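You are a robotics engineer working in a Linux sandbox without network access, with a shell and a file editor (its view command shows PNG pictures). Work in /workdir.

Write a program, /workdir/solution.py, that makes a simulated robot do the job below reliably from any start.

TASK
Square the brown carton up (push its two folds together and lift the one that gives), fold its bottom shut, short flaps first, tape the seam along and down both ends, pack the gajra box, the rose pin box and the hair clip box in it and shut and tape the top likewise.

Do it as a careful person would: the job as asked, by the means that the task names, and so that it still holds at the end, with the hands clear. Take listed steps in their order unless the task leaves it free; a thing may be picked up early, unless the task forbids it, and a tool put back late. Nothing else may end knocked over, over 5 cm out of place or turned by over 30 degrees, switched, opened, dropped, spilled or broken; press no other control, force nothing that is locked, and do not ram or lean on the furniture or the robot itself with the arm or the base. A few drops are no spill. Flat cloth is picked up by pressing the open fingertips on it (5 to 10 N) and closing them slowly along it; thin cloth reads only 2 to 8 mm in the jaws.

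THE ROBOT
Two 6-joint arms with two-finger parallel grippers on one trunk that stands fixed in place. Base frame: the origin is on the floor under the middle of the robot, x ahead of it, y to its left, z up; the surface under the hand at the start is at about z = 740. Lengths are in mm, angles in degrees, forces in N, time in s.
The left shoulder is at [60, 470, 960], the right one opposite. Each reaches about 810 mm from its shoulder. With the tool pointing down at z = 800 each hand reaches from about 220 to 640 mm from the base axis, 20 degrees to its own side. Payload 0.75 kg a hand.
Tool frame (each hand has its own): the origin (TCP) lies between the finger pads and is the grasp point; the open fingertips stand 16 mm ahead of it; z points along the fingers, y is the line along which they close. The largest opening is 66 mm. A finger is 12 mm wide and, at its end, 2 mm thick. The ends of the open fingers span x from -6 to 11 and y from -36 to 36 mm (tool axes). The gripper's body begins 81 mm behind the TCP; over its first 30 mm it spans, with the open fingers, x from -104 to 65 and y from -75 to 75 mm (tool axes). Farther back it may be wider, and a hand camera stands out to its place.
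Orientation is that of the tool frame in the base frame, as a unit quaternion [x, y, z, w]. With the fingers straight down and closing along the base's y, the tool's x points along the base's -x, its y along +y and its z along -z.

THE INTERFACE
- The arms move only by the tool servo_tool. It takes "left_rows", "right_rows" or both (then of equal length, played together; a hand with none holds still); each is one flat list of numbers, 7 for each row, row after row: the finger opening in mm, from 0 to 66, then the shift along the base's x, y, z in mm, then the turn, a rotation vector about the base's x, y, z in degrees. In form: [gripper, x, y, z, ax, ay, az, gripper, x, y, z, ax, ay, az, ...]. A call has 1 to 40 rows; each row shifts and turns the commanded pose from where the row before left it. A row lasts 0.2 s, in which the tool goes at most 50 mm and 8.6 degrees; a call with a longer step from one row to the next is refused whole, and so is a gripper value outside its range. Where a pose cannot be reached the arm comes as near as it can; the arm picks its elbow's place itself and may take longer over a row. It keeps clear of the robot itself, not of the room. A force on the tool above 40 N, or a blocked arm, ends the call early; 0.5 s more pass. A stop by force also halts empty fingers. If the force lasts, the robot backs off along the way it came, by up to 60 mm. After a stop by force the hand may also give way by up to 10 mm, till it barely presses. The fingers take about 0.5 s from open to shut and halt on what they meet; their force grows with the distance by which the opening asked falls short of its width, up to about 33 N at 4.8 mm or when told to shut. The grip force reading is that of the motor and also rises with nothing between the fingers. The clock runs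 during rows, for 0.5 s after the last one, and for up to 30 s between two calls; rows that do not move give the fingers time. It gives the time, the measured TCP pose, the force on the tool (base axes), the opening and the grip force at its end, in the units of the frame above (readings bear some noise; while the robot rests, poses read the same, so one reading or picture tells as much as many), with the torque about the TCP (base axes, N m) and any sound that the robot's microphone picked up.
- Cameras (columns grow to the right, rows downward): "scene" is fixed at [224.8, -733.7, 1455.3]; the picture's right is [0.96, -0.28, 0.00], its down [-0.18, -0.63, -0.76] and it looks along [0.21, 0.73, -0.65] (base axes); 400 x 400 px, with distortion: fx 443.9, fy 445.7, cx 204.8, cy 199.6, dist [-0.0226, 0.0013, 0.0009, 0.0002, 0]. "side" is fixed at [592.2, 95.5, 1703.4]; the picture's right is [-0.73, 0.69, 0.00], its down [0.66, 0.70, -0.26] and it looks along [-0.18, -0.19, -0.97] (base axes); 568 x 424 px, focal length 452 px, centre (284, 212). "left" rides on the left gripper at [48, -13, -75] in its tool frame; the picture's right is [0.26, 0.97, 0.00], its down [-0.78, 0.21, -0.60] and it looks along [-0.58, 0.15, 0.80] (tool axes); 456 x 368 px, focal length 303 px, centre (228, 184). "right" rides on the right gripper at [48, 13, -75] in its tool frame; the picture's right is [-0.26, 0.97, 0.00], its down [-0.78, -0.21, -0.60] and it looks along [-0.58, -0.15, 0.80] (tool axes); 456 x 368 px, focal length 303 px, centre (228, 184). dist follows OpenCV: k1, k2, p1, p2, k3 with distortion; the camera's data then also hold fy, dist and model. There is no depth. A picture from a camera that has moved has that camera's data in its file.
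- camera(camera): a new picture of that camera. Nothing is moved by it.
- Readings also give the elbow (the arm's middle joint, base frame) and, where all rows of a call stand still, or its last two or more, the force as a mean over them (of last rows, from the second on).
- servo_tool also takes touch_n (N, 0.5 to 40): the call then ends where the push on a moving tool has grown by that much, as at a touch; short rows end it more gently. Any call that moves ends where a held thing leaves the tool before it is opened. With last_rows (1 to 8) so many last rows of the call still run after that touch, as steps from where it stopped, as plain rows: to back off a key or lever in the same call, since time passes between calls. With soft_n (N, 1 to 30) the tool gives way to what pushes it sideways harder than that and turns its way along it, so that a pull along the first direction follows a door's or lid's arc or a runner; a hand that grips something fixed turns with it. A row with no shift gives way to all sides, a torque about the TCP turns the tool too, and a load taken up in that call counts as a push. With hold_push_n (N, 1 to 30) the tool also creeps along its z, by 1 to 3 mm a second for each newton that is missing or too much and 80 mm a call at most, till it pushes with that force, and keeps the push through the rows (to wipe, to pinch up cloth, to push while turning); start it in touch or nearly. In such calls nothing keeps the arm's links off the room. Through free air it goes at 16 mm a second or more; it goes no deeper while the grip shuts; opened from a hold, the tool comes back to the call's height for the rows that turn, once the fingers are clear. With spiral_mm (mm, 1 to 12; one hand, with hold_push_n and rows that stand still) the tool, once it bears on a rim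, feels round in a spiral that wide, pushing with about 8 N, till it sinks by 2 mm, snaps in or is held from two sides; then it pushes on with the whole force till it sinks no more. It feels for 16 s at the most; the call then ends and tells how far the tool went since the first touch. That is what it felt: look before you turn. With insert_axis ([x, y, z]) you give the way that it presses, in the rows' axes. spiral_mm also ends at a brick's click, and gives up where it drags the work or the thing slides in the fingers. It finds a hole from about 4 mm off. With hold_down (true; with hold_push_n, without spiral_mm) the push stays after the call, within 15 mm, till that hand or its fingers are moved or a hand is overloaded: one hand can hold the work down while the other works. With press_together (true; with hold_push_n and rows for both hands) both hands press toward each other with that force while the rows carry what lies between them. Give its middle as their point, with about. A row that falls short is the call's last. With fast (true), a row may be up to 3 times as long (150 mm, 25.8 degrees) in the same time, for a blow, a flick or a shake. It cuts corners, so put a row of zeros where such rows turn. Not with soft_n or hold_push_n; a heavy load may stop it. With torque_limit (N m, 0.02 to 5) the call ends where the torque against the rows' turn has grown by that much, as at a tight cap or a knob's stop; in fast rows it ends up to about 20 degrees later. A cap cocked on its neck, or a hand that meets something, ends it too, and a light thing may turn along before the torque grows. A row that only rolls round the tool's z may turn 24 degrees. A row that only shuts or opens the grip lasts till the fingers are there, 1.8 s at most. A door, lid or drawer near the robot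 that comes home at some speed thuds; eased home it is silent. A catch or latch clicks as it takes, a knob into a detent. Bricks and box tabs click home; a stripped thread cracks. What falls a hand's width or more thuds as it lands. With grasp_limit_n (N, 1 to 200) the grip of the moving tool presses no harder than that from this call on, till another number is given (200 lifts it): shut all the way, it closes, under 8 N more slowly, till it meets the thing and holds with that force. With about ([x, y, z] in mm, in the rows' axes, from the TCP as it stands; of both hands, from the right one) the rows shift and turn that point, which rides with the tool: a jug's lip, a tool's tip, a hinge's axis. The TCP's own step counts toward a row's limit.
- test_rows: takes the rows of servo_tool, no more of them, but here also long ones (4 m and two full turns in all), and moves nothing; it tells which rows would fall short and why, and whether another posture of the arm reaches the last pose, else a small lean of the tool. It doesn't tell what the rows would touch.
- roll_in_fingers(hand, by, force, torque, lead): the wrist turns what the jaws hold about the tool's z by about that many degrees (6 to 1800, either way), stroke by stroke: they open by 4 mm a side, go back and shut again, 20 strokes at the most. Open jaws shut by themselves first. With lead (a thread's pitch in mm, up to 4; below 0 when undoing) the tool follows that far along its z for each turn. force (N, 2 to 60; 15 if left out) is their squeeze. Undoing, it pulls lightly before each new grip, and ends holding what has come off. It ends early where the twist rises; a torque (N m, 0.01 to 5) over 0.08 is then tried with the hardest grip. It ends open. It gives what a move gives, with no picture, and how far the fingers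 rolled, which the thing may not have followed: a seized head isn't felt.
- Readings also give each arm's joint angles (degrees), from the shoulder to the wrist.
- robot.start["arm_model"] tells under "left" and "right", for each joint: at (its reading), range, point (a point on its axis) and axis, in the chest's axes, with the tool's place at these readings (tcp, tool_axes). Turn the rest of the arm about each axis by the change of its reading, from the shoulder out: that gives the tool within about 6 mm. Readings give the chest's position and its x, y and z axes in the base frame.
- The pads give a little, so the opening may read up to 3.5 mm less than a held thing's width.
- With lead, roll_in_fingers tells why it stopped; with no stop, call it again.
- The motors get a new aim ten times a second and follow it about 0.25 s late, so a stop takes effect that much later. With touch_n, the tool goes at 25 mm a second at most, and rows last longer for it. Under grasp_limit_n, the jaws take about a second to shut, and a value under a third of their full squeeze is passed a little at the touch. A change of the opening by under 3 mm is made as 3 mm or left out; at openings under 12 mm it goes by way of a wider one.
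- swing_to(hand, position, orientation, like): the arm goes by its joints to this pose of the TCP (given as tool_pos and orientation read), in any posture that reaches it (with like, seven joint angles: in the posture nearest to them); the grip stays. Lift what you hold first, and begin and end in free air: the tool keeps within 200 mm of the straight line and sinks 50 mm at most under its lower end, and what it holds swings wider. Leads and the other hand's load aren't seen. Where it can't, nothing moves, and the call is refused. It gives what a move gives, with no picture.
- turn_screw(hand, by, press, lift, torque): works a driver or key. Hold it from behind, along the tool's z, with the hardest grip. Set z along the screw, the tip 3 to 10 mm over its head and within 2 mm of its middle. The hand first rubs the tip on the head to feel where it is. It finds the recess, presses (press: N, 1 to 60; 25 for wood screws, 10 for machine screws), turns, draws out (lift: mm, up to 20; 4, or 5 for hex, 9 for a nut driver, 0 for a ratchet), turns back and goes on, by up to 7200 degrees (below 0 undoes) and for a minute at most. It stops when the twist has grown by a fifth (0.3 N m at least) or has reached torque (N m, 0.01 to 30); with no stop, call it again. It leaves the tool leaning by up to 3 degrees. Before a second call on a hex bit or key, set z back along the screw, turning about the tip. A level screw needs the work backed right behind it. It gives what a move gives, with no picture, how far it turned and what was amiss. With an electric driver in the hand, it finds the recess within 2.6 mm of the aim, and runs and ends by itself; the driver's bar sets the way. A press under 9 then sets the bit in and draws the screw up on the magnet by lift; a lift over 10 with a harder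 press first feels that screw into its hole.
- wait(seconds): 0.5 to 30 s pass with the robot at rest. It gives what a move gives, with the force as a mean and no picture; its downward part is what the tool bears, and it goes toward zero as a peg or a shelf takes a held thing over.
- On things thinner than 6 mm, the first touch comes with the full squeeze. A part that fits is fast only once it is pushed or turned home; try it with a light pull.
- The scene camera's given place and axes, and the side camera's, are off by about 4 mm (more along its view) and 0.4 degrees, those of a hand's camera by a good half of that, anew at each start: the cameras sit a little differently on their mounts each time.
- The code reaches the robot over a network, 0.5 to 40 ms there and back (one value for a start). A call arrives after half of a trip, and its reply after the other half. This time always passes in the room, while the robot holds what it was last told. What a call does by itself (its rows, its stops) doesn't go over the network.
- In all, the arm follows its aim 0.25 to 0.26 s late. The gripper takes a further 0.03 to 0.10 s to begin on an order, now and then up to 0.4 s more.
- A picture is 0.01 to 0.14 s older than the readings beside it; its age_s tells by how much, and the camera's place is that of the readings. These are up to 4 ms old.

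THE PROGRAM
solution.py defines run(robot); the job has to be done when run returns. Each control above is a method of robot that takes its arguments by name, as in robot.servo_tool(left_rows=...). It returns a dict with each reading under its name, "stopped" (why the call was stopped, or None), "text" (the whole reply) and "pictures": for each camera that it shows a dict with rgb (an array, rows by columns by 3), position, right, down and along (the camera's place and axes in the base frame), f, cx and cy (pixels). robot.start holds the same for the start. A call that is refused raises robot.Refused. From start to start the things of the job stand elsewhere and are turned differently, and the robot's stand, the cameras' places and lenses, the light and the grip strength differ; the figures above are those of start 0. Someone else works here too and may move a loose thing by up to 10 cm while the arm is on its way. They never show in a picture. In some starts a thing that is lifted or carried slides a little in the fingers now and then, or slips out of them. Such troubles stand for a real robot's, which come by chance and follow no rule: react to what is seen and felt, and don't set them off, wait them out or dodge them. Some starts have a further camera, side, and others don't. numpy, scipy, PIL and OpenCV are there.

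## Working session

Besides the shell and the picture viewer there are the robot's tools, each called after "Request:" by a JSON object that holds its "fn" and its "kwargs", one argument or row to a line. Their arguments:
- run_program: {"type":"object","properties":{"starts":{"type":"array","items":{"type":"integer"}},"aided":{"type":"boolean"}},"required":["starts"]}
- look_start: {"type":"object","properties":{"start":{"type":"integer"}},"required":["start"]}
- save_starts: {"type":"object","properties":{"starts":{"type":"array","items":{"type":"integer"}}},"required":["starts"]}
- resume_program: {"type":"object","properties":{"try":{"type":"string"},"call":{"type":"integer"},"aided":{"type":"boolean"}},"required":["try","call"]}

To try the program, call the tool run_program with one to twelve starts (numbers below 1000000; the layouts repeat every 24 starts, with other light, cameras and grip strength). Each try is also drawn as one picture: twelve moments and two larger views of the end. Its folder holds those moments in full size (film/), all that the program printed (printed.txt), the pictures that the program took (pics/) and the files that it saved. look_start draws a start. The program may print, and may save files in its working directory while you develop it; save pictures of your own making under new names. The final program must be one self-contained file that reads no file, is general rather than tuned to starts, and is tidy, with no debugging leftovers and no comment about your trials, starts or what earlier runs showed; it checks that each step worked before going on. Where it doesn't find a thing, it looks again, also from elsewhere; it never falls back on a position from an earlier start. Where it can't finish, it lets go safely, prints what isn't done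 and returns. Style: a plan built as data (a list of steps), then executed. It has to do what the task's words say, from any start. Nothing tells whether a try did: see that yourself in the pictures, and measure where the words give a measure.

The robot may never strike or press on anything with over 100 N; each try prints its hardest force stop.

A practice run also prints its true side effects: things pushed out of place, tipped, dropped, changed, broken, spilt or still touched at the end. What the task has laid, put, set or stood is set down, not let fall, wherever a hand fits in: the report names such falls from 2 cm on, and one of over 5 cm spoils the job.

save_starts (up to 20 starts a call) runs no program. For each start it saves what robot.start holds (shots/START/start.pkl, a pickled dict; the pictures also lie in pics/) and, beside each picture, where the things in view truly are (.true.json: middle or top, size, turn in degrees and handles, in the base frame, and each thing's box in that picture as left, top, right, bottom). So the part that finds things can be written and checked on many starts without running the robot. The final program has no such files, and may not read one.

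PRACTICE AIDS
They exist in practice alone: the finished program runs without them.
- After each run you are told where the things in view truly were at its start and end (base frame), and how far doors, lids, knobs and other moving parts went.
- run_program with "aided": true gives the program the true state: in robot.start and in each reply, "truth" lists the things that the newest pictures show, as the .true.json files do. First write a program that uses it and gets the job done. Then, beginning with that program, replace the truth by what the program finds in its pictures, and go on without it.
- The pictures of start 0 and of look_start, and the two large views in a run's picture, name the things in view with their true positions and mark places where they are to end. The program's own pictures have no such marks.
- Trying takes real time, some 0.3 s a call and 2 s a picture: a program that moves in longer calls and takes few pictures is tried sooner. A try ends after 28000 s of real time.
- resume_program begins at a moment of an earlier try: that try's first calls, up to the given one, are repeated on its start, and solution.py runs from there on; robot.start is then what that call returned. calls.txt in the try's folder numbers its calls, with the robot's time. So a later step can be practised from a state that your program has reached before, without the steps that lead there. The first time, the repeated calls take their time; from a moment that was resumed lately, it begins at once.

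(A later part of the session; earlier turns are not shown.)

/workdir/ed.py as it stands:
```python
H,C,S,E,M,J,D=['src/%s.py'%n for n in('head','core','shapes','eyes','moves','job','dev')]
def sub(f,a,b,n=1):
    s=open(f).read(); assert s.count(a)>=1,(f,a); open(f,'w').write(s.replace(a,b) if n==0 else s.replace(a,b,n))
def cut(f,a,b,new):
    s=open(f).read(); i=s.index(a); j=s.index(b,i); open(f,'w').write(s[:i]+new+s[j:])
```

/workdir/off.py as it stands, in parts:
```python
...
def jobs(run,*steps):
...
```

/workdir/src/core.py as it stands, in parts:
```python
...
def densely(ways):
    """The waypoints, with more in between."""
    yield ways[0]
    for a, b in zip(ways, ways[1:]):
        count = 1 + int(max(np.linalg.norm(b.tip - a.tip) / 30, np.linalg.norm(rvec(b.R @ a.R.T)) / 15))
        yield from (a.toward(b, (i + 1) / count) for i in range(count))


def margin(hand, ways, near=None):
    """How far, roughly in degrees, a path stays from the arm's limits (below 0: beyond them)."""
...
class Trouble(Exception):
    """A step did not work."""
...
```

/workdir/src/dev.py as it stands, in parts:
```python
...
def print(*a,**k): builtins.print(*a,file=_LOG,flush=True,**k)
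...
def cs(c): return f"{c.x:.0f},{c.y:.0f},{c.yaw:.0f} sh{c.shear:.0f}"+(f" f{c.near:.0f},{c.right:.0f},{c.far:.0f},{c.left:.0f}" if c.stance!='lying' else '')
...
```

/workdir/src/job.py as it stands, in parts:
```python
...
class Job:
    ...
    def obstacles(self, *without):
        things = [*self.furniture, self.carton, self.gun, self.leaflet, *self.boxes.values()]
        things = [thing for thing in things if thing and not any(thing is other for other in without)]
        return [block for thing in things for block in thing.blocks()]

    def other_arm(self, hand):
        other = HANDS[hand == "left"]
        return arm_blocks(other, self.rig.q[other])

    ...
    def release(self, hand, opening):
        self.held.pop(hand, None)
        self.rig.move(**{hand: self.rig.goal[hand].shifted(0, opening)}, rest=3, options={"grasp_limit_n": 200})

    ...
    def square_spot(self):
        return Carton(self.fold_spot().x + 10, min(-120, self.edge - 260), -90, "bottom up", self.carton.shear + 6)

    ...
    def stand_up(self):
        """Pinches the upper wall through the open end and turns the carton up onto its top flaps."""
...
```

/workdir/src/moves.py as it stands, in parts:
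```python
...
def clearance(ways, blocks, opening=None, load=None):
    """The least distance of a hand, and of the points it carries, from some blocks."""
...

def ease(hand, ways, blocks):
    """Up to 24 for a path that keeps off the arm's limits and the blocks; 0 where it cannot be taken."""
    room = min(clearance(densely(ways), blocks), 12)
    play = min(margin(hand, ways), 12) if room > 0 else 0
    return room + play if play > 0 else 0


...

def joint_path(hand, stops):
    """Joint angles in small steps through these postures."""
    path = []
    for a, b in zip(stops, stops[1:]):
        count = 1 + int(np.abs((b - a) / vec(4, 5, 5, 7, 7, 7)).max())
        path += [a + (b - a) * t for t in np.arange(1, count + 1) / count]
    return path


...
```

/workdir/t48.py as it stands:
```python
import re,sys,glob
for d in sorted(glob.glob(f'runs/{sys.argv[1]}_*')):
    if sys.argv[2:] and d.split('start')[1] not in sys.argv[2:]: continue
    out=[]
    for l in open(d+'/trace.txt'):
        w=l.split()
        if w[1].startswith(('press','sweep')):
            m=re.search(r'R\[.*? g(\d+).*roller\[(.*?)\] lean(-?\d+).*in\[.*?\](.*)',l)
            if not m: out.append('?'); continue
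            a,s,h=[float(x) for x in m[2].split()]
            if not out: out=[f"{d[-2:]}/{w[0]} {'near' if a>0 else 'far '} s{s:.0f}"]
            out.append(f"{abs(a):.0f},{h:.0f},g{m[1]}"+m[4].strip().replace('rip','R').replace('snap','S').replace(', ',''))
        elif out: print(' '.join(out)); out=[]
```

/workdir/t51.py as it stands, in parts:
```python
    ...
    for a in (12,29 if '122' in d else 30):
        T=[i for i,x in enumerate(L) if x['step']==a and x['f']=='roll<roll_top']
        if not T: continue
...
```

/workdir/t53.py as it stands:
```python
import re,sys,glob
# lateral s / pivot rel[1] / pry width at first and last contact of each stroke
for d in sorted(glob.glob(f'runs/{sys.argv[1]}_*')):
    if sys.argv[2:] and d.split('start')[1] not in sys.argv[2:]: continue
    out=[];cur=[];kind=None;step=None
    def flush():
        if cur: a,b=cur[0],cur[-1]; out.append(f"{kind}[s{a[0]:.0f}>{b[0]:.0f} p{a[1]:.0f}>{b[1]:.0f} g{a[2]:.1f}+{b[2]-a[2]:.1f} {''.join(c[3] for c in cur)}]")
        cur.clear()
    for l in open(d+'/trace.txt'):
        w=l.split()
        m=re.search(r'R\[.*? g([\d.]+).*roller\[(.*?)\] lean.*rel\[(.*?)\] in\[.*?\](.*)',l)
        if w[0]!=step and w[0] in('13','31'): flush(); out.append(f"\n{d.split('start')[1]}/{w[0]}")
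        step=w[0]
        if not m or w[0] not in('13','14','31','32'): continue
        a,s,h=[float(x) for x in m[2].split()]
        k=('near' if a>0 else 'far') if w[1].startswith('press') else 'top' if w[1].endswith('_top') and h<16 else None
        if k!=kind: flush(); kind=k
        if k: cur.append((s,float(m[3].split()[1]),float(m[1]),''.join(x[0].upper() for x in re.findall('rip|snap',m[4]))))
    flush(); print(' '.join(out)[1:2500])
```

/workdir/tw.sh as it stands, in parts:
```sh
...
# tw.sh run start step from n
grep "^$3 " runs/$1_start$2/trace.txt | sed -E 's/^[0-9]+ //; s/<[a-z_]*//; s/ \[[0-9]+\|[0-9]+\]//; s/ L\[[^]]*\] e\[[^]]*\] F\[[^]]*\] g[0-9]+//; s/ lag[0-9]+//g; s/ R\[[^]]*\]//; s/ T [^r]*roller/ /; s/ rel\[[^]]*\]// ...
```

```bash
cd /workdir && grep -n "def stand_up" -A42 src/job.py | cut -c1-170; grep -n "def squeeze_spot" -A6 src/job.py; grep -h -E "table|== 6|^  carton" runs/12[689]_start62/log.txt | grep -B1 -A1 -E "table|== 6" | cut -c1-150 | head -24; cat off.py | head -20
```

```text
443:    def stand_up(self):
444-        """Pinches the upper wall through the open end and turns the carton up onto its top flaps."""
445-        carton, goal, options = self.carton, self.square_spot(), []
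446-        if carton.stance != "lying":
447-            return
448-        hinge, axes = wall_frame(carton)
449-        e, _, k = axes.T
450-        for along, turn, roll in product((0, -25, -50), (0, -12, -24, 12), (1, -1)):
451-            R = tool(rot(Z, turn) @ -k, Z * roll)
452-            held = Way(hinge + e * along - k * 6 + Z * CARD / 2, R)
453-            ways = [Way(held.tip - R[:, 2] * back + Z * up, rot(np.cross(Z, R[:, 2]), tilt) @ R, 64)
454-                    for back, up, tilt in ((100, 6, 40), (62, 0, 31), (0, 0, 7))]
455-            pose = carried(held, (hinge, axes))
456-            middle, last = carton.frame()[0], goal.frame()[0]
457-            for f, height in ((0, 25), (0.2, 62), (0.45, 45), (0.75, 35), (1, 18), (1, 0)):
458-                A = slerp(axes, wall_frame(goal)[1], f)
459-                centre = middle + (last - middle) * min(1, f / 0.45) + Z * height
460-                ways.append(pose(centre + A @ axes.T @ (hinge - middle), A))
461-            options.append((abs(along) / 12 + abs(turn) / 6, ways, ways))
462-        ways = self.pick("right", options, "the carton's open end", carton)
463-        self.go("right", ways[0])
464-        self.confirm(carton)
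465-        self.must(right=ways[1:3], step=10, rest=1)
466-        self.pinch("right")
467-        self.carton = goal
468-        self.must(right=ways[3:], step=10, turn=4, rest=2)
469-
470-    def bend_square(self):
471-        """While the right hand holds a long wall, the left one pushes the carton past square, so that it stays so."""
472-        if self.rig.width("right") > 12:
473-            if abs(self.carton.shear - 90) < 8:
474-                return
475-            self.carry(self.square_spot(), self.hold_right_flap(self.square_spot(), -6))
476-            self.rest("right")
477-            self.hold_right_flap(self.find_carton("shear"), -6)
478-        held = self.rig.goal["right"]
479-        for reach in (140, 146, 150, 150):
480-            carton = self.find_carton("shear")
481-            if carton.shear > 85:
482-                break
483-            hinge, axes = wall_frame(carton)
484-            e, n, _ = axes.T
485-            corner = (hinge - e * LENGTH / 2) * vec(1, 1, 0) + Z * 850
224:    def squeeze_spot(self):
225-        x = min(max(420, self.front + 100), self.leaflet.x - 135)
226-        return Carton(x, min(self.gun.y + 305, self.edge - 385), -84)
227-
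228-    def fold_spot(self, y=-165):
229-        y = min(max(y, self.gun.y + 265), self.edge - 275)
230-        return Carton(min(max(370, self.front + 105), self.leaflet.x - 160), y, FOLD_YAW, "bottom up", 90)
  table 202,220 leaflet 536,-111 carton 398,-202,-91 sh2 T 396,-199,-90 sh2 [0. 0. 0. 0. 0. 0.] [0. 0. 0. 0. 0. 0.]
  table 202,218 leaflet 530,-111 carton 394,-205,-91 sh2 T 396,-199,-90 sh2 [ 0.6 -0.3 -0.2  0.3 -0.2 -1.8] [-0.4 -0.   0.3 -1.4  1.8  2.8]
== 3 clear_table  [102|37] T 396,-199,-90 sh2
  carton 394,-206,-91 sh2 err -2,-8,-1 T 396,-199,-90 sh2
== 6 stand_up  [231|92] T 392,-138,-83 sh60
  carton 345,-14,162 sh93 f90,90,90,90 err -5,-5,1 T 350,-9,161 sh89 f90,90,90,90
--
  carton 360,-102,176 sh90 f0,0,0,0 err -4,-8,-3 T 363,-94,179 sh91 f0,1,-0,-0
  table 202,220 leaflet 536,-111 carton 398,-202,-91 sh2 T 396,-199,-90 sh2 [0. 0. 0. 0. 0. 0.] [0. 0. 0. 0. 0. 0.]
  table 202,218 leaflet 530,-111 carton 394,-206,-91 sh2 T 396,-199,-90 sh2 [ 0.6 -0.4 -0.1  0.2 -0.2 -1.9] [-0.5 -0.   0.3 -1.4  1.8  2.8]
== 3 clear_table  [102|37] T 396,-199,-90 sh2
  carton 394,-206,-91 sh2 err -2,-8,-1 T 396,-199,-90 sh2
== 6 stand_up  [239|98] T 390,-123,-84 sh64
  table 202,220 leaflet 536,-111 carton 398,-202,-91 sh2 T 396,-199,-90 sh2 [0. 0. 0. 0. 0. 0.] [0. 0. 0. 0. 0. 0.]
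  table 202,218 leaflet 530,-111 carton 394,-204,-91 sh2 T 396,-199,-90 sh2 [ 0.6 -0.3 -0.1  0.3 -0.2 -1.9] [-0.4  0.   0.3 -1.4  1.8  2.9]
== 3 clear_table  [102|37] T 396,-199,-90 sh2
== 6 stand_up  [240|97] T 394,-138,-85 sh48
== 3 clear_table  [246|104] T 394,-138,-85 sh48
== 6 stand_up  [246|106] T 394,-138,-85 sh48
== 3 clear_table  [252|113] T 394,-138,-85 sh48
== 6 stand_up  [252|115] T 394,-138,-85 sh48
== 3 clear_table  [259|122] T 394,-138,-85 sh48
== 6 stand_up  [259|124] T 394,-138,-85 sh48
"""offline replay of a run's pictures: jobs(run,step) yields (job, feed)"""
import pickle,sys,glob,json,zlib,os,builtins
from PIL import Image
exec(''.join(open(f'/workdir/src/{f}.py').read() for f in('head','core','shapes','eyes','moves','job','main')))
_d=open('/workdir/src/dev.py').read(); TRUTH={}
exec(_d[_d.index('def true_carton'):_d.index('def status')]); exec(_d[_d.index('def flat'):_d.index('def run(')])
np.set_printoptions(precision=0,suppress=True,linewidth=200)
class Feed:
    Refused=KeyError
    def __init__(s,d):
        s.SN,s.SH=pickle.load(open(d+'/data.pkl','rb')); fs=sorted((f for f in glob.glob(d+'/pics/*.png')),key=lambda f:int(os.path.basename(f).split('_')[0]))
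        cams=[c for _,c,_,_ in s.SH]; names=[f.split('_')[-1][:-4] for f in fs]
        k=[i for i in range(len(fs)) if names[i:i+len(cams)]==cams][-1]; s.fs=fs[k:k+len(cams)]; s.i=0
    def seek(s,n): s.i=[i for i,x in enumerate(s.SH) if x[0]>n][0]
    def camera(s,camera):
        while s.SH[s.i][1]!=camera: s.i+=1
        s.n,_,r,T=s.SH[s.i]; f=s.file=s.fs[s.i]; s.i+=1; s.job.rig.reading=r; TRUTH.clear(); TRUTH.update(T)
        p=json.load(open(f[:-3]+'json')); p['rgb']=np.array(Image.open(f).convert('RGB')); return {'pictures':{camera:p}}
def jobs(run,*steps):
    for d in sorted(glob.glob(f'/workdir/runs/{run}'+'*'*('start' not in run)),key=lambda d:(d.split('_start')[0],int(d.split('start')[1]))):
```

```bash
cd /workdir && sed -n 20,30p off.py; cat > t59.py <<'E'
from off import *
import off
for r in ('129_start62','129_start86'):
  for job,feed in jobs(r,6):
    print(cs(job.carton),job.gun,job.leaflet,job.square_spot())
    def pick(hand,options,what,*without):
        obs=job.obstacles(*without)+job.other_arm(hand)
        for (cost,ways,_),p in zip(options,product((0, -25, -50), (0, -12, -24, 12), (1, -1))):
            cl=[clearance(densely(ways),[b]) for b in obs]; i=int(np.argmin(cl))
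            m=margin(hand,ways)
            if m>-15: print(p,round(m),[round(margin(hand,[w])) for w in ways],i,round(cl[i]),[round(clearance([w],[obs[i]],64)) for w in ways])
        raise Trouble
    job.pick=pick
    try: job.stand_up()
    except Trouble: pass
    break
E
OMP_NUM_THREADS=1 python3 t59.py
```

```text
    for d in sorted(glob.glob(f'/workdir/runs/{run}'+'*'*('start' not in run)),key=lambda d:(d.split('_start')[0],int(d.split('start')[1]))):
        feed=Feed(d)
        for j,(i,t,n,st) in enumerate(feed.SN):
            if i in steps:
                job=unflat(pickle.loads(zlib.decompress(st))[0]); job.eyes.rig=job.rig; upgrade(job); job.rig.robot=feed; feed.job=job
                feed.end=feed.SN[j+1][2] if j+1<len(feed.SN) else 1e9
                try: feed.seek(n)
                except IndexError: continue
                yield f"{d.split('/')[-1].replace('start','')}/{i}",job,feedTraceback (most recent call last):
  File "/workdir/t59.py", line 4, in <module>
    for job,feed in jobs(r,6):
        ^^^^^^^^
ValueError: too many values to unpack (expected 2)
```

```bash
cd /workdir && sed -i 's/for job,feed in/for _,job,feed in/' t59.py && OMP_NUM_THREADS=1 python3 t59.py; sed -n 22,112p src/job.py
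```

```text
392,-141,-85 sh53 Gun(x=np.float64(413.0), y=np.float64(-473.0), yaw=np.float64(14.0), roll=0) Leaflet(x=np.float64(530.0548282994989), y=np.float64(-111.2963566177647), yaw=4) Carton(x=380, y=-120, yaw=-90, stance='bottom up', shear=np.float64(58.75), near=0.0, right=0.0, far=0.0, left=0.0)
(0, 0, -1) 10 [10, 11, 15, 15, 19, 34, 45, 39, 39] 1 -2 [18, -2, 12, 14, 96, 160, 211, 235, 230]
(0, -12, -1) 22 [22, 22, 24, 24, 28, 43, 45, 27, 30] 1 -2 [17, -2, 12, 14, 97, 159, 207, 235, 227]
(0, -24, -1) 14 [35, 33, 29, 24, 35, 39, 31, 14, 17] 1 -1 [18, -1, 13, 14, 96, 158, 202, 230, 220]
(0, 12, -1) 0 [0, 1, 7, 7, 11, 18, 32, 45, 44] 1 -1 [19, -1, 12, 14, 96, 160, 207, 235, 227]
(-25, 0, -1) 15 [15, 16, 20, 20, 24, 37, 47, 33, 36] 1 -2 [17, -2, 10, 14, 96, 159, 211, 235, 230]
(-25, -12, -1) 19 [28, 27, 30, 29, 33, 49, 42, 19, 22] 1 -2 [17, -2, 10, 14, 96, 158, 207, 235, 227]
(-25, -24, -1) 6 [41, 39, 27, 23, 34, 37, 28, 6, 8] 1 -2 [17, -2, 11, 14, 95, 158, 202, 230, 220]
(-25, 12, -1) 5 [5, 6, 12, 12, 15, 21, 34, 42, 41] 1 -2 [18, -2, 11, 14, 95, 160, 207, 235, 227]
(-50, 0, -1) 21 [21, 21, 25, 25, 29, 40, 48, 25, 28] 1 -3 [16, -2, 9, 14, 95, 159, 211, 235, 230]
(-50, -12, -1) 11 [33, 33, 29, 28, 39, 49, 39, 11, 13] 1 -4 [16, -2, 9, 14, 95, 158, 207, 235, 227]
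(-50, -24, -1) -3 [40, 36, 24, 23, 32, 34, 23, -3, -1] 1 -2 [17, -2, 10, 14, 94, 157, 202, 230, 220]
(-50, 12, -1) 10 [10, 11, 17, 16, 20, 23, 35, 39, 38] 1 -3 [17, -2, 10, 14, 94, 160, 207, 235, 227]
389,-147,-85 sh50 Gun(x=np.float64(412.2820323027551), y=np.float64(-471.9115427318801), yaw=np.float64(15.5), roll=0) Leaflet(x=np.float64(530.0548282994989), y=np.float64(-111.2963566177647), yaw=4) Carton(x=380, y=-120, yaw=-90, stance='bottom up', shear=np.float64(55.75), near=0.0, right=0.0, far=0.0, left=0.0)
(0, 0, -1) 8 [8, 9, 14, 13, 17, 33, 45, 39, 40] 1 -5 [12, -5, 6, 9, 92, 157, 209, 233, 228]
(0, -12, -1) 20 [20, 20, 23, 23, 26, 42, 45, 28, 30] 1 -5 [12, -5, 6, 9, 92, 157, 205, 233, 225]
(0, -24, -1) 15 [32, 31, 29, 24, 35, 39, 32, 15, 18] 1 -4 [13, -4, 8, 9, 92, 156, 200, 228, 218]
(0, 12, -1) -2 [-2, -1, 6, 6, 9, 18, 32, 46, 44] 1 -4 [13, -4, 7, 9, 92, 158, 205, 233, 225]
(-25, 0, -1) 13 [13, 14, 18, 18, 22, 37, 47, 35, 36] 1 -7 [12, -7, 5, 9, 91, 157, 209, 233, 228]
(-25, -12, -1) 21 [25, 25, 28, 28, 32, 48, 43, 21, 23] 1 -7 [12, -7, 5, 9, 92, 156, 205, 233, 225]
(-25, -24, -1) 8 [38, 37, 27, 24, 34, 37, 28, 8, 10] 1 -6 [12, -6, 6, 9, 91, 156, 200, 228, 218]
(-25, 12, -1) 3 [3, 4, 10, 10, 14, 21, 33, 43, 42] 1 -6 [12, -6, 6, 9, 91, 158, 205, 233, 225]
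(-50, 0, -1) 19 [19, 19, 23, 23, 27, 39, 49, 27, 29] 1 -7 [12, -7, 4, 9, 91, 157, 209, 233, 228]
(-50, -12, -1) 12 [31, 31, 28, 28, 37, 49, 40, 12, 15] 1 -7 [12, -7, 4, 9, 91, 156, 205, 233, 225]
(-50, -24, -1) -1 [41, 37, 25, 23, 32, 34, 25, -1, 1] 1 -7 [12, -7, 5, 9, 90, 155, 200, 228, 218]
(-50, 12, -1) 8 [8, 9, 15, 15, 18, 23, 35, 40, 39] 1 -7 [12, -7, 5, 9, 90, 157, 205, 233, 225]

    def obstacles(self, *without):
        things = [*self.furniture, self.carton, self.gun, self.leaflet, *self.boxes.values()]
        things = [thing for thing in things if thing and not any(thing is other for other in without)]
        return [block for thing in things for block in thing.blocks()]

    def other_arm(self, hand):
        other = HANDS[hand == "left"]
        return arm_blocks(other, self.rig.q[other])

    def must(self, **move):
        if not self.rig.move(**move):
            raise Trouble(self.rig.stop.split(";")[0])

    def glide(self, hand, stops, opening, push):
        """Takes a hand by its joints through these postures."""
        path = joint_path(hand, [self.rig.q[hand]] + stops)
        self.must(**{hand: [Way(*chain(hand, q)[:2], opening, push) for q in path]}, step=45, turn=8, rest=1, free=0.7)

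    def go(self, hand, way, without=(), load=None):
        """Takes a hand through free air to a waypoint, round what is known to be in the way."""
        opening = self.rig.goal[hand].grip if way.grip is None else way.grip
        if self.rig.q[hand][4] < 0:
            self.rig.swing(hand, self.rig.q[hand] * vec(1, 1, 1, 0, 0, 0) + vec(0, -20, 0, 0, 40, 0))
        first, last = self.rig.q[hand], joints(hand, way.tip, way.R)
        stops = route(hand, first, last, self.obstacles(*without) + self.other_arm(hand), opening, load)
        self.glide(hand, stops[1:], opening, way.push)

    def is_resting(self, hand):
        return np.linalg.norm(self.rig.goal[hand].tip - self.rests[hand].tip) < 20

    def rest(self, *hands):
        for hand in hands or HANDS:
            if not self.is_resting(hand):
                self.go(hand, self.rests[hand])

    def back_off(self, hand, distance, opening=None):
        self.rig.shift(hand, -self.rig.goal[hand].R[:, 2] * distance, opening, step=15)

    def pinch(self, hand, surely=True):
        self.rig.grip(hand, 0)
        if surely and not 1 < self.rig.width(hand) < 9:
            raise Trouble("the fingers did not get the card")

    def pick(self, hand, options, what, *without):
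        found = choose(hand, options, self.obstacles(*without) + self.other_arm(hand))
        if found is None:
            raise Trouble(f"the {hand} hand cannot get at {what}")
        return found

    def release(self, hand, opening):
        self.held.pop(hand, None)
        self.rig.move(**{hand: self.rig.goal[hand].shifted(0, opening)}, rest=3, options={"grasp_limit_n": 200})

    def withdraw(self, hand):
        """Takes a hand away from whatever it touches, and puts back what it carries."""
        rig, load = self.rig, self.held.get(hand)
        if np.linalg.norm(rig.pose(hand)[0] - self.rests[hand].tip) < 30 and not load:
            return self.release(hand, 66)
        if load and rig.width(hand) > 12:
            rig.shift(hand, Z * np.clip(965 - rig.goal[hand].tip[2], 70, 200), step=12)
            if isinstance(load[0], Gun):
                self.put_gun()
            else:
                self.put_box(hand, *load)
        else:
            away = Z if rig.goal[hand].push[2] < -14 else -rig.goal[hand].R[:, 2]
            self.release(hand, min(rig.width(hand) + 25, 66))
            rig.move(**{hand: [rig.goal[hand].shifted(away * 80 + Z * up) for up in (0, 30)]}, step=15)
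        self.rest(hand)

    def let_go(self):
        for hand in ("right", "left", "right", "left"):
            try:
                self.withdraw(hand)
            except (Trouble, self.rig.robot.Refused) as trouble:
                print(f"The {hand} hand did not get clear: {trouble}.")

    # ------------------------------------------------------------ looking

    def look_about(self):
        """Swings the resting arms, to see with their cameras and past them."""
        views, free = [], [hand for hand in HANDS if self.is_resting(hand)]
        for turn in (-20, 20):
            for hand in free:
                self.glide(hand, [vec(25 - 10 * MIRROR[hand] + turn, -22, 105, 0, 100, 0)], 66, np.zeros(3))
                views.append(self.eyes.view(hand))
            views += self.eyes.views()
        for hand in free:
            self.rest(hand)
        return views
```

```bash
cd /workdir && cat > e78.py <<'E'
from ed import *
cut(M,'def ease(hand','def joint_path','''def ease(hand, ways, blocks, slack=0):
    """Up to 24 for a path that keeps off the arm's limits and the blocks; 0 where it cannot be taken."""
    room = min(clearance(densely(ways), blocks) + slack, 12)
    play = min(margin(hand, ways) + slack / 2, 12) if room > 0 else 0
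    return room + play if play > 0 else 0


def choose(hand, options, blocks=(), slack=0):
    """Of (cost, waypoints, result) options, the result that is easiest for its cost."""
    best = (-np.inf, None)
    for cost, ways, result in sorted(options, key=lambda option: option[0]):
        if 24 - cost <= best[0]:
            break
        value = ease(hand, ways, blocks, slack)
        if value and value - cost > best[0]:
            best = (value - cost, result)
    return best[1]


''')
cut(J,'    def pick(self','    def release(','''    def pick(self, hand, options, what, *without):
        """The easiest option. If there is none, later attempts use up the margins."""
        for slack in (0, 4, 8, 12)[:1 + self.attempt]:
            found = choose(hand, options, self.obstacles(*without) + self.other_arm(hand), slack)
            if found is not None:
                return found
        raise Trouble(f"the {hand} hand cannot get at {what}")

''')
E
python3 e78.py; grep -n "self.pick(" src/job.py | cut -c1-150; python3 t53.py 129 64 69 83 84 87 88 89 77| sed 's/ g[0-9.]*+/ +/g; s/ +0.0 / /g; s/RRRRRRRRRR/R10/g'
```

```text
378:                paths[hand] = self.pick(hand, options, "the flat carton", carton)
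424:        roll, pitch = self.pick("left", [(abs(pitch) / 5, [stop(0, 0, roll, pitch).shifted(Z * z - e * 14) for z in (60, 5)],
464:        ways = self.pick("right", options, "the carton's open end", carton)
497:            ways = self.pick("left", options, "the short wall", carton)
518:        self.must(right=self.pick("right", options, "the carton's next place", self.carton), step=10, turn=4, rest=1)
531:        way = self.pick("right", options, "the long flap", carton)
571:        R = self.pick("right", [(0, [at(R, *step) for step in bending(42) + pressing + leaving], R) for R in rolls],
683:        way, first, second = self.pick("right", options, "the fallen gun", gun, plate, self.leaflet)
1055:        ways = self.pick("left", options, "the long flap", self.carton)
64/13 top[s5>-2 p5>6 +1.2 RRRRR] far[s33>25 p-4>-2 +3.5 ] top[s13>3 p5>5 +0.5 RR] far[s17>21 p1>0 +3.0 R] top[s18>10 p4>5 +0.3 RR] far[s28>26 p1>1 +3.5 ] top[s17>10 p5>5 +0.3 RR] far[s26>28 p1>1 +4.0 ] 
64/13 top[s9>4 p-3>-3 +0.4 RR] far[s15>8 p-5>-4 +1.7 RRR] far[s14>12 p-4>-5 +0.4 R] top[s10>2 p-3>-3 R10] near[s6>3 p-2>-2 +4.6 RRR] 
64/31 top[s2>-5 p-1>1 +0.3 RRRRR] far[s14>18 p-4>-5 +6.3 R] top[s20>3 p-1>0 R] top[s20>17 p0>0 +0.1 ] top[s2>-9 p-2>1 RRR] far[s1>3 p-2>-2 +4.9 RRR] far[s3>1 p-2>-2 +3.7 R] top[s-4>-6 p1>1 R10] near[s-2>18 p0>-11 +7.4 RR] top[s27>26 p-12>-15 +-0.1 ] top[s77>77 p-28>-28 S] top[s89>89 p-40>-40 ] 
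64/31 top[s3>1 p-1>-1 RRR] near[s5>0 p-1>-2 +0.6 S] top[s-2>-6 p-1>-0 +-0.5 RR] near[s-1>-12 p-1>-3 +6.9 RRR]
69/13 top[s7>2 p0>1 RRRRRR] far[s6>4 p-1>-1 +1.5 RRR] far[s5>6 p-0>-0 R] top[s3>6 p1>1 R10] near[s14>-5 p1>5 +4.0 RR] top[s23>16 p-2>-2 +-0.3 ] top[s25>23 p-0>0 ] top[s-9>-6 p2>1 RRR] near[s1>-17 p2>5 +4.4 RR] top[s11>8 p-3>-3 +-0.5 SR] top[s17>15 p-1>-1 ] top[s-14>-15 p0>1 R] top[s33>25 p-1>1 ] top[s-28>-28 p1>1 ] 
69/13 top[s2>2 p-1>-0 RRR] near[s8>-2 p-1>-0 S] top[s1>-1 p0>1 RRR] near[s4>-4 p0>2 +3.7 RRR] 
69/31 top[s1>-6 p1>1 +1.2 RRRRR] far[s12>15 p-2>-3 +5.0 RRR] far[s11>12 p-1>-2 +2.9 SR] top[s9>7 p-2>0 R10] near[s12>17 p-0>-5 +7.3 RRSRR] top[s17>17 p-3>-5 +-0.2 ] top[s29>25 p-4>-4 ] top[s-2>-3 p-3>-4 RR] near[s19>8 p-8>-9 S] top[s30>30 p-8>-8 ] top[s41>38 p-8>-8 +0.2 ] top[s13>14 p-7>-8 R] near[s25>20 p-8>-14 +7.8 ] top[s24>41 p-18>-23 +0.2 ] top[s94>94 p-36>-36 S] top[s91>91 p-43>-43 ] 
69/31 
69/31 top[s7>7 p-10>-8 RR] near[s11>0 p-9>-10 +5.6 RRR]
77/13 top[s5>-3 p-3>-1 +0.3 RRRRR] far[s7>8 p-3>-3 +1.9 RRR] far[s12>10 p-3>-3 R] top[s6>2 p-1>-1 R10] near[s5>3 p-2>-2 +4.7 RRR] 
77/31 top[s6>-4 p-4>-4 +1.6 RRRRR] far[s22>22 p-10>-9 +6.8 ] top[s15>14 p-5>-9 +0.6 ] top[s25>13 p-7>-5 ] top[s1>-13 p-8>-5 RRR] far[s4>1 p-9>-9 +2.5 RRR] far[s2>2 p-8>-8 R] top[s-7>-3 p-5>-5 R10R] near[s0>15 p-6>-15 +6.2 RRR]
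83/13 top[s2>0 p-6>-5 RRRRR] far[s8>5 p-7>-6 RRR] far[s8>6 p-6>-6 R] top[s2>-3 p-5>-5 R10] near[s1>-9 p-5>-3 +4.6 RR] top[s11>2 p-8>-7 SRRR] near[s18>19 p-10>-9 +4.3 ] top[s20>16 p-10>-11 ] top[s28>27 p-11>-11 ] top[s-1>-4 p-10>-10 RRR] near[s0>2 p-10>-9 +2.2 RRR] 
83/31 top[s1>-3 p-14>-13 RRRRR] far[s3>-5 p-13>-12 +0.7 RRR] far[s-0>-1 p-12>-12 SR] top[s-3>-3 p-11>-11 R10R] near[s1>-10 p-11>-12 +3.9 RRR]
84/13 top[s2>3 p-5>-5 RRRRR] far[s7>4 p-5>-5 +0.3 RRR] far[s8>4 p-5>-4 R] top[s2>-1 p-4>-4 R10R] near[s4>-10 p-5>-0 +1.4 RR] top[s5>1 p-5>-4 +-0.7 SRR] near[s4>-4 p-5>-2 +1.4 RRR] 
84/31 top[s3>-1 p0>0 RRRRR] far[s7>5 p-0>-0 +1.4 RRR] far[s5>6 p0>-1 R] top[s5>1 p0>-0 R10] near[s9>4 p-0>-3 +2.8 RRR]
87/13 
87/13 top[s6>-4 p-7>-3 +0.1 RRRRR] far[s8>7 p-7>-7 +0.1 RR] top[s2>-3 p-5>-5 RR] far[s3>-5 p-5>-3 +1.0 RR] top[s-5>-9 p-3>-2 RR] far[s-4>-8 p-2>-2 +0.5 RRR] far[s-3>-12 p-2>-1 R] top[s-9>-13 p-1>-0 R10] near[s-7>-25 p-0>3 +3.6 R] top[s17>14 p-6>-7 +-1.2 ] top[s24>24 p-5>-6 ] top[s-3>-5 p-5>-4 SRRR] near[s-1>-20 p-4>-0 +3.2 R] top[s14>15 p-7>-8 +-1.2 ] top[s27>19 p-8>-6 ] top[s-7>-10 p-5>-5 SRRR] near[s-5>-24 p-5>0 +3.0 R] top[s6>-1 p-6>-6 +-1.2 R] top[s13>11 p-5>-5 RRR] near[s15>3 p-5>-2 +2.7 RRR] 
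87/31 
87/31 top[s1>-1 p-17>-16 RRRRRR] far[s-1>2 p-16>-17 +1.6 RRRSR] far[s4>2 p-17>-18 SR] top[s-1>3 p-17>-16 +-0.2 R10] near[s10>2 p-16>-16 +5.0 RRR]
88/13 top[s8>4 p0>-0 RRRRRR] far[s4>4 p0>-0 +0.2 RRR] far[s5>-1 p0>1 R] top[s5>0 p1>1 R10] near[s6>8 p2>3 +0.8 RRR] 
88/31 top[s1>-7 p11>11 RRRRR] far[s1>9 p9>7 +3.1 RRR] far[s4>4 p8>7 +0.6 R] top[s-6>-6 p8>8 R] 
88/31 top[s8>5 p-2>1 R10] near[s11>-15 p1>2 +6.1 RR] top[s-0>-2 p-2>-5 +-1.1 RR] near[s5>-9 p-5>-5 RS] top[s-5>-6 p-3>-3 RRR] near[s3>5 p-3>-11 +5.0 RRR]
89/13 top[s4>-2 p-8>-6 +0.1 RRRRR] far[s3>2 p-6>-6 +0.2 RRR] far[s3>3 p-7>-6 R] top[s2>-7 p-6>-6 R10R] near[s-4>-4 p-6>-5 +1.6 R] top[s8>0 p-9>-6 +-0.6 RR] near[s3>-5 p-6>-4 +0.8 RRR] 
89/31 top[s3>-4 p-10>-9 +0.1 RRRRR] far[s2>-5 p-9>-9 +1.0 RRRSR] far[s-5>-8 p-8>-8 SR] top[s-8>-1 p-7>-8 R10R] near[s-0>-4 p-7>-9 +3.3 RRR]
```

```bash
cd /workdir && python3 t48.py 129 | sed -E 's/ 11[4-8],/ /g; s/,g[0-9]+//g' | cut -c1-100 | grep -v -E "^[^R]*R$" | grep -E "near|^(64|77|87)"
```

```text
64/14 far  s33 125,-19 -13 -15 -14 -15 -16 -17 -18 -21 -22
64/14 far  s17 127,-20 -15 -13 -15 -14 -14 -14R -14 -23 -32 -41 -48 -53 -61 -67
64/14 far  s28 127,-18 -15 -15 -14 -15 -15 -16 -17 -16 -18
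64/14 far  s26 127,-19 -15 -14 -17 -16 -19 -18 -18 -19 -19
64/14 far  s15 128,-20 -15 -13 -15 -15 -16 -17R -16 -26R -36 -39R
64/14 near s6 -18 -12 119,-17R 119,-24R -33 -40 119,-50R
64/32 far  s14 125,-19 -14 -12 -10 -10R -11 -18 -29 -37 -41 -49 -55 -62
64/32 far  s1 125,-19 -13 -11 -11 -11R -14 -20R -29 -33 -40R
64/32 near s-2 120,-12 119,-20 120,-22 -15R 119,-15 119,-20 119,-31 119,-37R -42 119,-47 119,-55 120
64/32 near s5 123,-5 108,7 81,17 65,30S
64/32 near s-1 122,-13 120,-17 -22R -20R -19 -28R
69/14 near s14 119,-18 -16 -21R -26 -29 -36 -45R -51 -58 -65 -72
69/14 near s1 119,-10 -6 -15R -16 -19 -30R -39 -44 -52 -59 -63
69/14 near s8 122,-6 110,5 92,10 84,18 80,25S
69/14 near s4 122,-17 -10 -15R -24R -25 -37 -44R
69/32 near s12 120,-15 -17 -23 -24R -24 -28 119,-37 119,-42R -46 -50SR -53 -61R
69/32 near s19 133,-12 101,11 76,37 66,51S 59,63
69/32 near s25 135,-18 -9 119,-11 119,-10 119,-10 -8 -8 -8 -8 119,-8
69/32 near s11 124,-12 -14 -21 -16 -15R -14 -23R -32 -39 -42R
77/14 far  s7 125,-18 -17 -16 -16 -18 -18R -20R -29 -40 -41R
77/14 near s5 121,-20 119,-11 -16R -20 -27R -39 -45R
77/32 far  s22 121,-22 -15 -17 -14 -16 -16 -20 -20 -20 -21
77/32 far  s4 124,-17 -14R -21R -24 -33 -42R
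77/32 near s0 123,-15 120,-21 120,-17 119,-14 -12R -13 119,-19 -28 119,-35R 119,-42R
81/14 near s-2 119,-19 -17 -20R -21 -26R -33 -42R
81/32 near s2 -10 -11 119,-17R -20R -25R
83/14 near s1 -17 -17R -27 -36 -42R -49 -54 -62 -67 -74
83/14 near s18 119,-12 -8 120,-14 119,-15 119,-17 120,-18 -16 119,-18 119,-20 119,-22
83/14 near s0 119,-10 120,-8 119,-8R -13 119,-22R 119,-28 119,-35 119,-42R
83/32 near s1 -7 -7 -11R -17 -20 -30R -37 -43R
84/14 near s4 120,-18 -19 -23R -23 -27 -36 -42R -49 -57 -61 -68
84/14 near s4 122,-14 119,-11 -11R 119,-15 -18 -28R -32 -40 -46R
84/32 near s9 124,-13 -13 -13R -16 -21 -24R -32 -39 -46R
85/14 near s6 -16 -16 -17R -28R -32 -41R
85/32 near s8 119,-10 -12 -15R -22 -21R -37 -42R
87/14 far  s8 120,-21 -18 -17 -17 -18R -18 -21R
87/14 far  s3 121,-30 -23 -24 -24 -22R -23 -32 -42R -51 -58 -65 -69 -78
87/14 far  s-4 123,-24 -20 -18 -18 -18R -19R -26 -38 -46R
87/14 near s-7 -14 -11 -15R -16 -25 -32 -41 -49 -55 -63 -70
87/14 near s-1 120,-14 -9 119,-10R -15 -28 -32 -40 -49 -55 -59 -66
87/14 near s-5 119,-14 -9R -18 -23 -32 -38 -46 -50 -56 -67
87/14 near s15 119,-16 119,-13 -10 -12 -14R -14 -25R -31 -42R
87/32 far  s-1 123,-12 -10 -13 -12 -12R -15 -21R -31 -36 -48RSR
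87/32 near s10 119,-10 -7 -12R -16 -23R -27 -38 -42R
88/14 near s6 119,-13 119,-11R 119,-15 -16 -24R -27 -35 -38 119,-46R
88/32 near s11 119,-10 119,-13 -20R -20R -19 -32 -38 -46 -51 -54 -61
88/32 near s5 124,-7 109,5R 57,34S
88/32 near s3 122,-12 -11 119,-19 119,-17R 119,-20 119,-22R 119,-34 -39 -45R
89/14 near s-4 -20R -14 -15 -16 119,-17 -17 -15 -15 -16 -15
89/14 near s3 122,-18 -15 119,-16R -16 -24R -31 -35 -41 -49R
89/32 near s-0 -15 -12 119,-16R -19 -23R -33 -39 -48R
```

```bash
cd /workdir && f(){ sed -E 's/L\[[^]]*\] e\[[^]]*\] F\[[^]]*\] g[0-9.]+( lag[0-9]+)? //; s/ T [^ ]+ sh[0-9]+ f[^ ]+//; s/R\[[^]]*\] //; s/roll<roll_//; s/ lag[0-9]+//' | cut -c4-150; }; grep -E "^32" runs/129_start88/trace.txt | grep -B7 -m1 "withdraw" | f; echo; grep -E "^32" runs/129_start69/trace.txt | grep -B21 -m1 "withdraw" | f | awk 'NR%2==1'
```

```text
press<roll_wall [1296|566] e[-8 9 -5] F[8 1 -7] g22.4 roller[-115. 4. -15.] lean-9 sw12 tw2 rel[0. 7. -7.] in[-196. 34. -30.] rip 
wall [1299|567] e[3 -3 -4] F[0 0 -6] g21.8 roller[-158. 2. 19.] lean-6 sw11 tw2 rel[0. 8. -5.] in[-197. 34. -31.]  
top [1302|568] e[1 1 -5] F[3 3 -6] g21.8 roller[-105. 7. 25.] lean17 sw2 tw2 rel[-1. 8. -5.] in[-197. 33. -29.]  
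top [1304|569] e[ 4 -6 -16] F[4 0 -3] g21.8 roller[-115. -6. -8.] lean19 sw0 tw2 rel[-1. 8. -5.] in[-197. 33. -29.] rip 
top [1305|570] e[ 5 -6 -18] F[4 -1 -2] g21.8 roller[-116. -6. -18.] lean19 sw0 tw2 rel[-1. 8. -5.] in[-198. 32. -29.]  
top [1306|571] e[ 4 -5 -17] F[3 -1 -2] g21.8 roller[-115. -6. -24.] lean19 sw0 tw2 rel[-1. 8. -5.] in[-198. 33. -30.]  
top [1309|572] e[1 0 -4] F[0 0 -6] g19.8 roller[-90. 16. 24.] lean23 sw5 tw0 rel[-1. 5. -0.] in[-197. 33. -30.]  
withdraw<let_go [1311|574] e[ 2 1 -16] F[0 0 -7] g19.8 roller[-89. 14. 83.] lean23 sw5 tw0 rel[-1. 5. -0.] in[-197. 33. -30.]  

press<roll_wall [1722|827] e[7 -3 -2] F[-7 3 -6] g27.0 roller[118. 21. -8.] lean51 sw4 tw-9 rel[-4. -14. 20.] in[-211. 32. -29.]  
wall [1726|829] e[0 -2 -4] F[0 0 -6] g22.6 roller[176. 45. -2.] lean40 sw11 tw-14 rel[-5. -16. 11.] in[-213. 31. -29.]  
top [1732|831] e[-1 -2 8] F[0 -1 11] g19.6 roller[76. 22. 16.] lean12 sw17 tw3 rel[-3. -15. 2.] in[-214. 32. -31.]  
top [1734|833] e[-1 -3 0] F[0 0 3] g19.4 roller[75. 24. 15.] lean12 sw18 tw3 rel[-4. -18. 2.] in[-214. 32. -32.]  
top [1738|835] e[0 -3 -3] F[0 0 -6] g19.4 roller[104. 45. 33.] lean22 sw23 tw-1 rel[-5. -23. 4.] in[-213. 31. -32.]  
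top [1742|837] e[1 -3 -3] F[-1 -1 5] g19.4 roller[78. 72. 18.] lean12 sw28 tw2 rel[-4. -28. 4.] in[-212. 31. -33.]  
top [1744|839] e[0 -3 -1] F[-1 -2 7] g19.4 roller[76. 75. 18.] lean13 sw29 tw1 rel[-3. -29. 3.] in[-211. 32. -34.]  
top [1748|841] e[2 -1 -2] F[0 0 -7] g19.4 roller[109. 102. 53.] lean22 sw35 tw-5 rel[-5. -36. 5.] in[-210. 32. -34.]  
top [1751|843] e[-1 -3 -13] F[1 0 -2] g19.4 roller[83. 85. 19.] lean12 sw41 tw-1 rel[-4. -43. 4.] in[-207. 32. -35.]  
top [1754|845] e[-1 -3 -7] F[1 1 1] g19.2 roller[84. 91. 16.] lean12 sw43 tw-2 rel[-4. -44. 4.] in[-206. 32. -35.]  
top [1759|847] e[2 -2 -4] F[0 1 -6] g19.4 roller[90. 91. 51.] lean21 sw41 tw-6 rel[-6. -42. 7.] in[-208. 31. -35.]  
```

```bash
cd /workdir && f(){ sed -E 's/L\[[^]]*\] e\[[^]]*\] F\[[^]]*\] g[0-9.]+( lag[0-9]+)? //; s/ T [^ ]+ sh[0-9]+ f[^ ]+//; s/ e\[[^]]*\] F\[[^]]*\]//; s/roller\[[^]]*\] //; s/ lag[0-9]+//' | cut -c1-150; }; for s in 69:15 81:33 83:33 87:13 87:31; do echo "# $s"; grep -E "^${s#*:} " runs/129_start${s%:*}/trace.txt | grep -B3 -m1 "withdraw" | f; done; grep -c "swing_to" runs/129_start8[1-9]/calls.txt; grep -h -A1 -B1 -m1 swing_to runs/129_start85/calls.txt | cut -c1-250
```

```text
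# 69:15
15 end_taping<run [873|417] R[361 8 1154] g22.8 lean9 sw4 tw-1 rel[0. -6. 6.] in[-196. 32. -23.]  
15 glide<put_gun [877|418] R[497 -284 1138] g21.8 lean2 sw2 tw45 rel[-0. -5. 1.] in[-196. 32. -25.]  
15 release<withdraw [880|421] R[479 -287 1067] g25.0 lean2 sw2 tw44 rel[-0. -26. 1.] in[-126. 28. -3.]  
# 81:33
33 end_taping<run [1255|571] R[363 -4 1082] g22.4 lean10 sw10 tw-1 rel[1. -9. 5.] in[-193. 37. -23.]  
33 glide<put_gun [1259|572] R[490 -283 1137] g21.8 lean-0 sw2 tw48 rel[0. -3. 2.] in[-194. 37. -27.]  
33 release<withdraw [1262|575] R[455 -297 1029] g25.1 lean-95 sw8 tw5 rel[122. -56. 75.] in[-103. 102. -268.]  
# 83:33
33 glide<put_gun [1484|661] R[486 -281 1136] g22.3 lean11 sw16 tw46 rel[-0. -21. 6.] in[-184. 32. -23.]  
33 glide<put_gun [1487|663] R[445 -297 977] g25.6 lean-33 sw-8 tw43 rel[ 0. -32. 15.] in[-282. 31. -12.]  
33 glide<go [1500|666] R[502 -489 910] g0.0  stopped in row 11 (right hand): the held thing left the tool
33 release<withdraw [1501|668] R[501 -490 910] g24.8  
# 87:13
13 lift_gun<take_gun [500|199] R[398 -431 901] g21.8 lean48 sw3 tw-42 rel[-1. -42. 1.] in[-179. 35. -26.]  
13 glide<go [506|200] R[454 -301 969] g21.8 lean-17 sw-14 tw45 rel[-1. -42. 1.] in[-181. 31. -28.]  
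13 glide<take_gun [508|201] R[439 -307 998] g21.8 lean-2 sw-1 tw47 rel[ 1. -41. -0.] in[-180. 32. -29.]  
13 release<withdraw [511|204] R[491 -284 1125] g25.0 lean-2 sw-1 tw47 rel[1. -4. 1.] in[-309. 31. -80.]  
# 87:31
31 lift_gun<take_gun [1500|680] R[409 -439 901] g22.0  
31 glide<go [1506|681] R[455 -302 969] g22.0 lean-43 sw-32 tw27 rel[ 1. -13. -0.] in[-183. 32. -27.]  
31 glide<take_gun [1507|682] R[438 -307 999] g21.8 lean-25 sw-20 tw39 rel[ 1. -12. -0.] in[-182. 32. -28.]  
31 release<withdraw [1511|685] R[492 -281 1144] g25.0  
runs/129_start81/calls.txt:4
runs/129_start83/calls.txt:4
runs/129_start84/calls.txt:4
runs/129_start85/calls.txt:4
runs/129_start86/calls.txt:0
runs/129_start87/calls.txt:8
runs/129_start88/calls.txt:6
runs/129_start89/calls.txt:4
184 484.1 s servo_tool
185 485.7 s swing_to
186 487.9 s servo_tool
```

```bash
cd /workdir && for d in runs/12[2-9]_*; do grep -H -A1 "left the tool" $d/log.txt | grep TROUBLE | sed -E 's/runs.//; s/_start/:/; s/.log.txt.!! TROUBLE//; s/:[0-9]{3,4}//g; s/[][ '"'"']+/ /g'; done | awk '{k=$0; sub(/^[^ ]+ /,"",k); a[k]=a[k]" "$1} END{for(k in a) print k, "=>", a[k]}' | sort; grep -c swing_to runs/12[2-9]_*/calls.txt | awk -F: '{s+=$2} END{print s, "swings"}'; grep -B3 -A3 "swing_to" runs/129_start81/calls.txt | tail -8
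```

```text
carry_gun , go , glide , must  =>  123:54 123:54 123:57 123:57 123:59 123:59 123:59 125:66 126:40 126:55 126:55 129:83
clear_table , take_box , must  =>  123:59 128:81
end_taping , put_gun , glide , must  =>  122:35 123:62 128:82
end_taping , put_gun , must  =>  123:58
end_taping , put_gun , swing  =>  122:35 123:56 129:69 129:81
fetch_gun , handle_gun , glide , must  =>  126:66
fetch_gun , handle_gun , must  =>  125:66
hand_over , take_box , must  =>  123:55 126:74
pack , take_box , must  =>  122:47 123:57 128:62 129:69
put_box , go , glide , must  =>  126:74
tack_seam , glide , must  =>  123:62
tack_seam , take_gun , glide , must  =>  126:66 129:69
tack_seam , take_gun , lift_gun , must  =>  123:61 125:66 126:40 126:55
tack_seam , take_gun , swing  =>  129:87 129:87
390 swings
--
570 1253.3 s servo_tool
571 1255.0 s servo_tool
572 1259.2 s servo_tool
573 1260.8 s swing_to
574 1260.8 s camera
575 1262.2 s servo_tool
576 1264.3 s servo_tool
```

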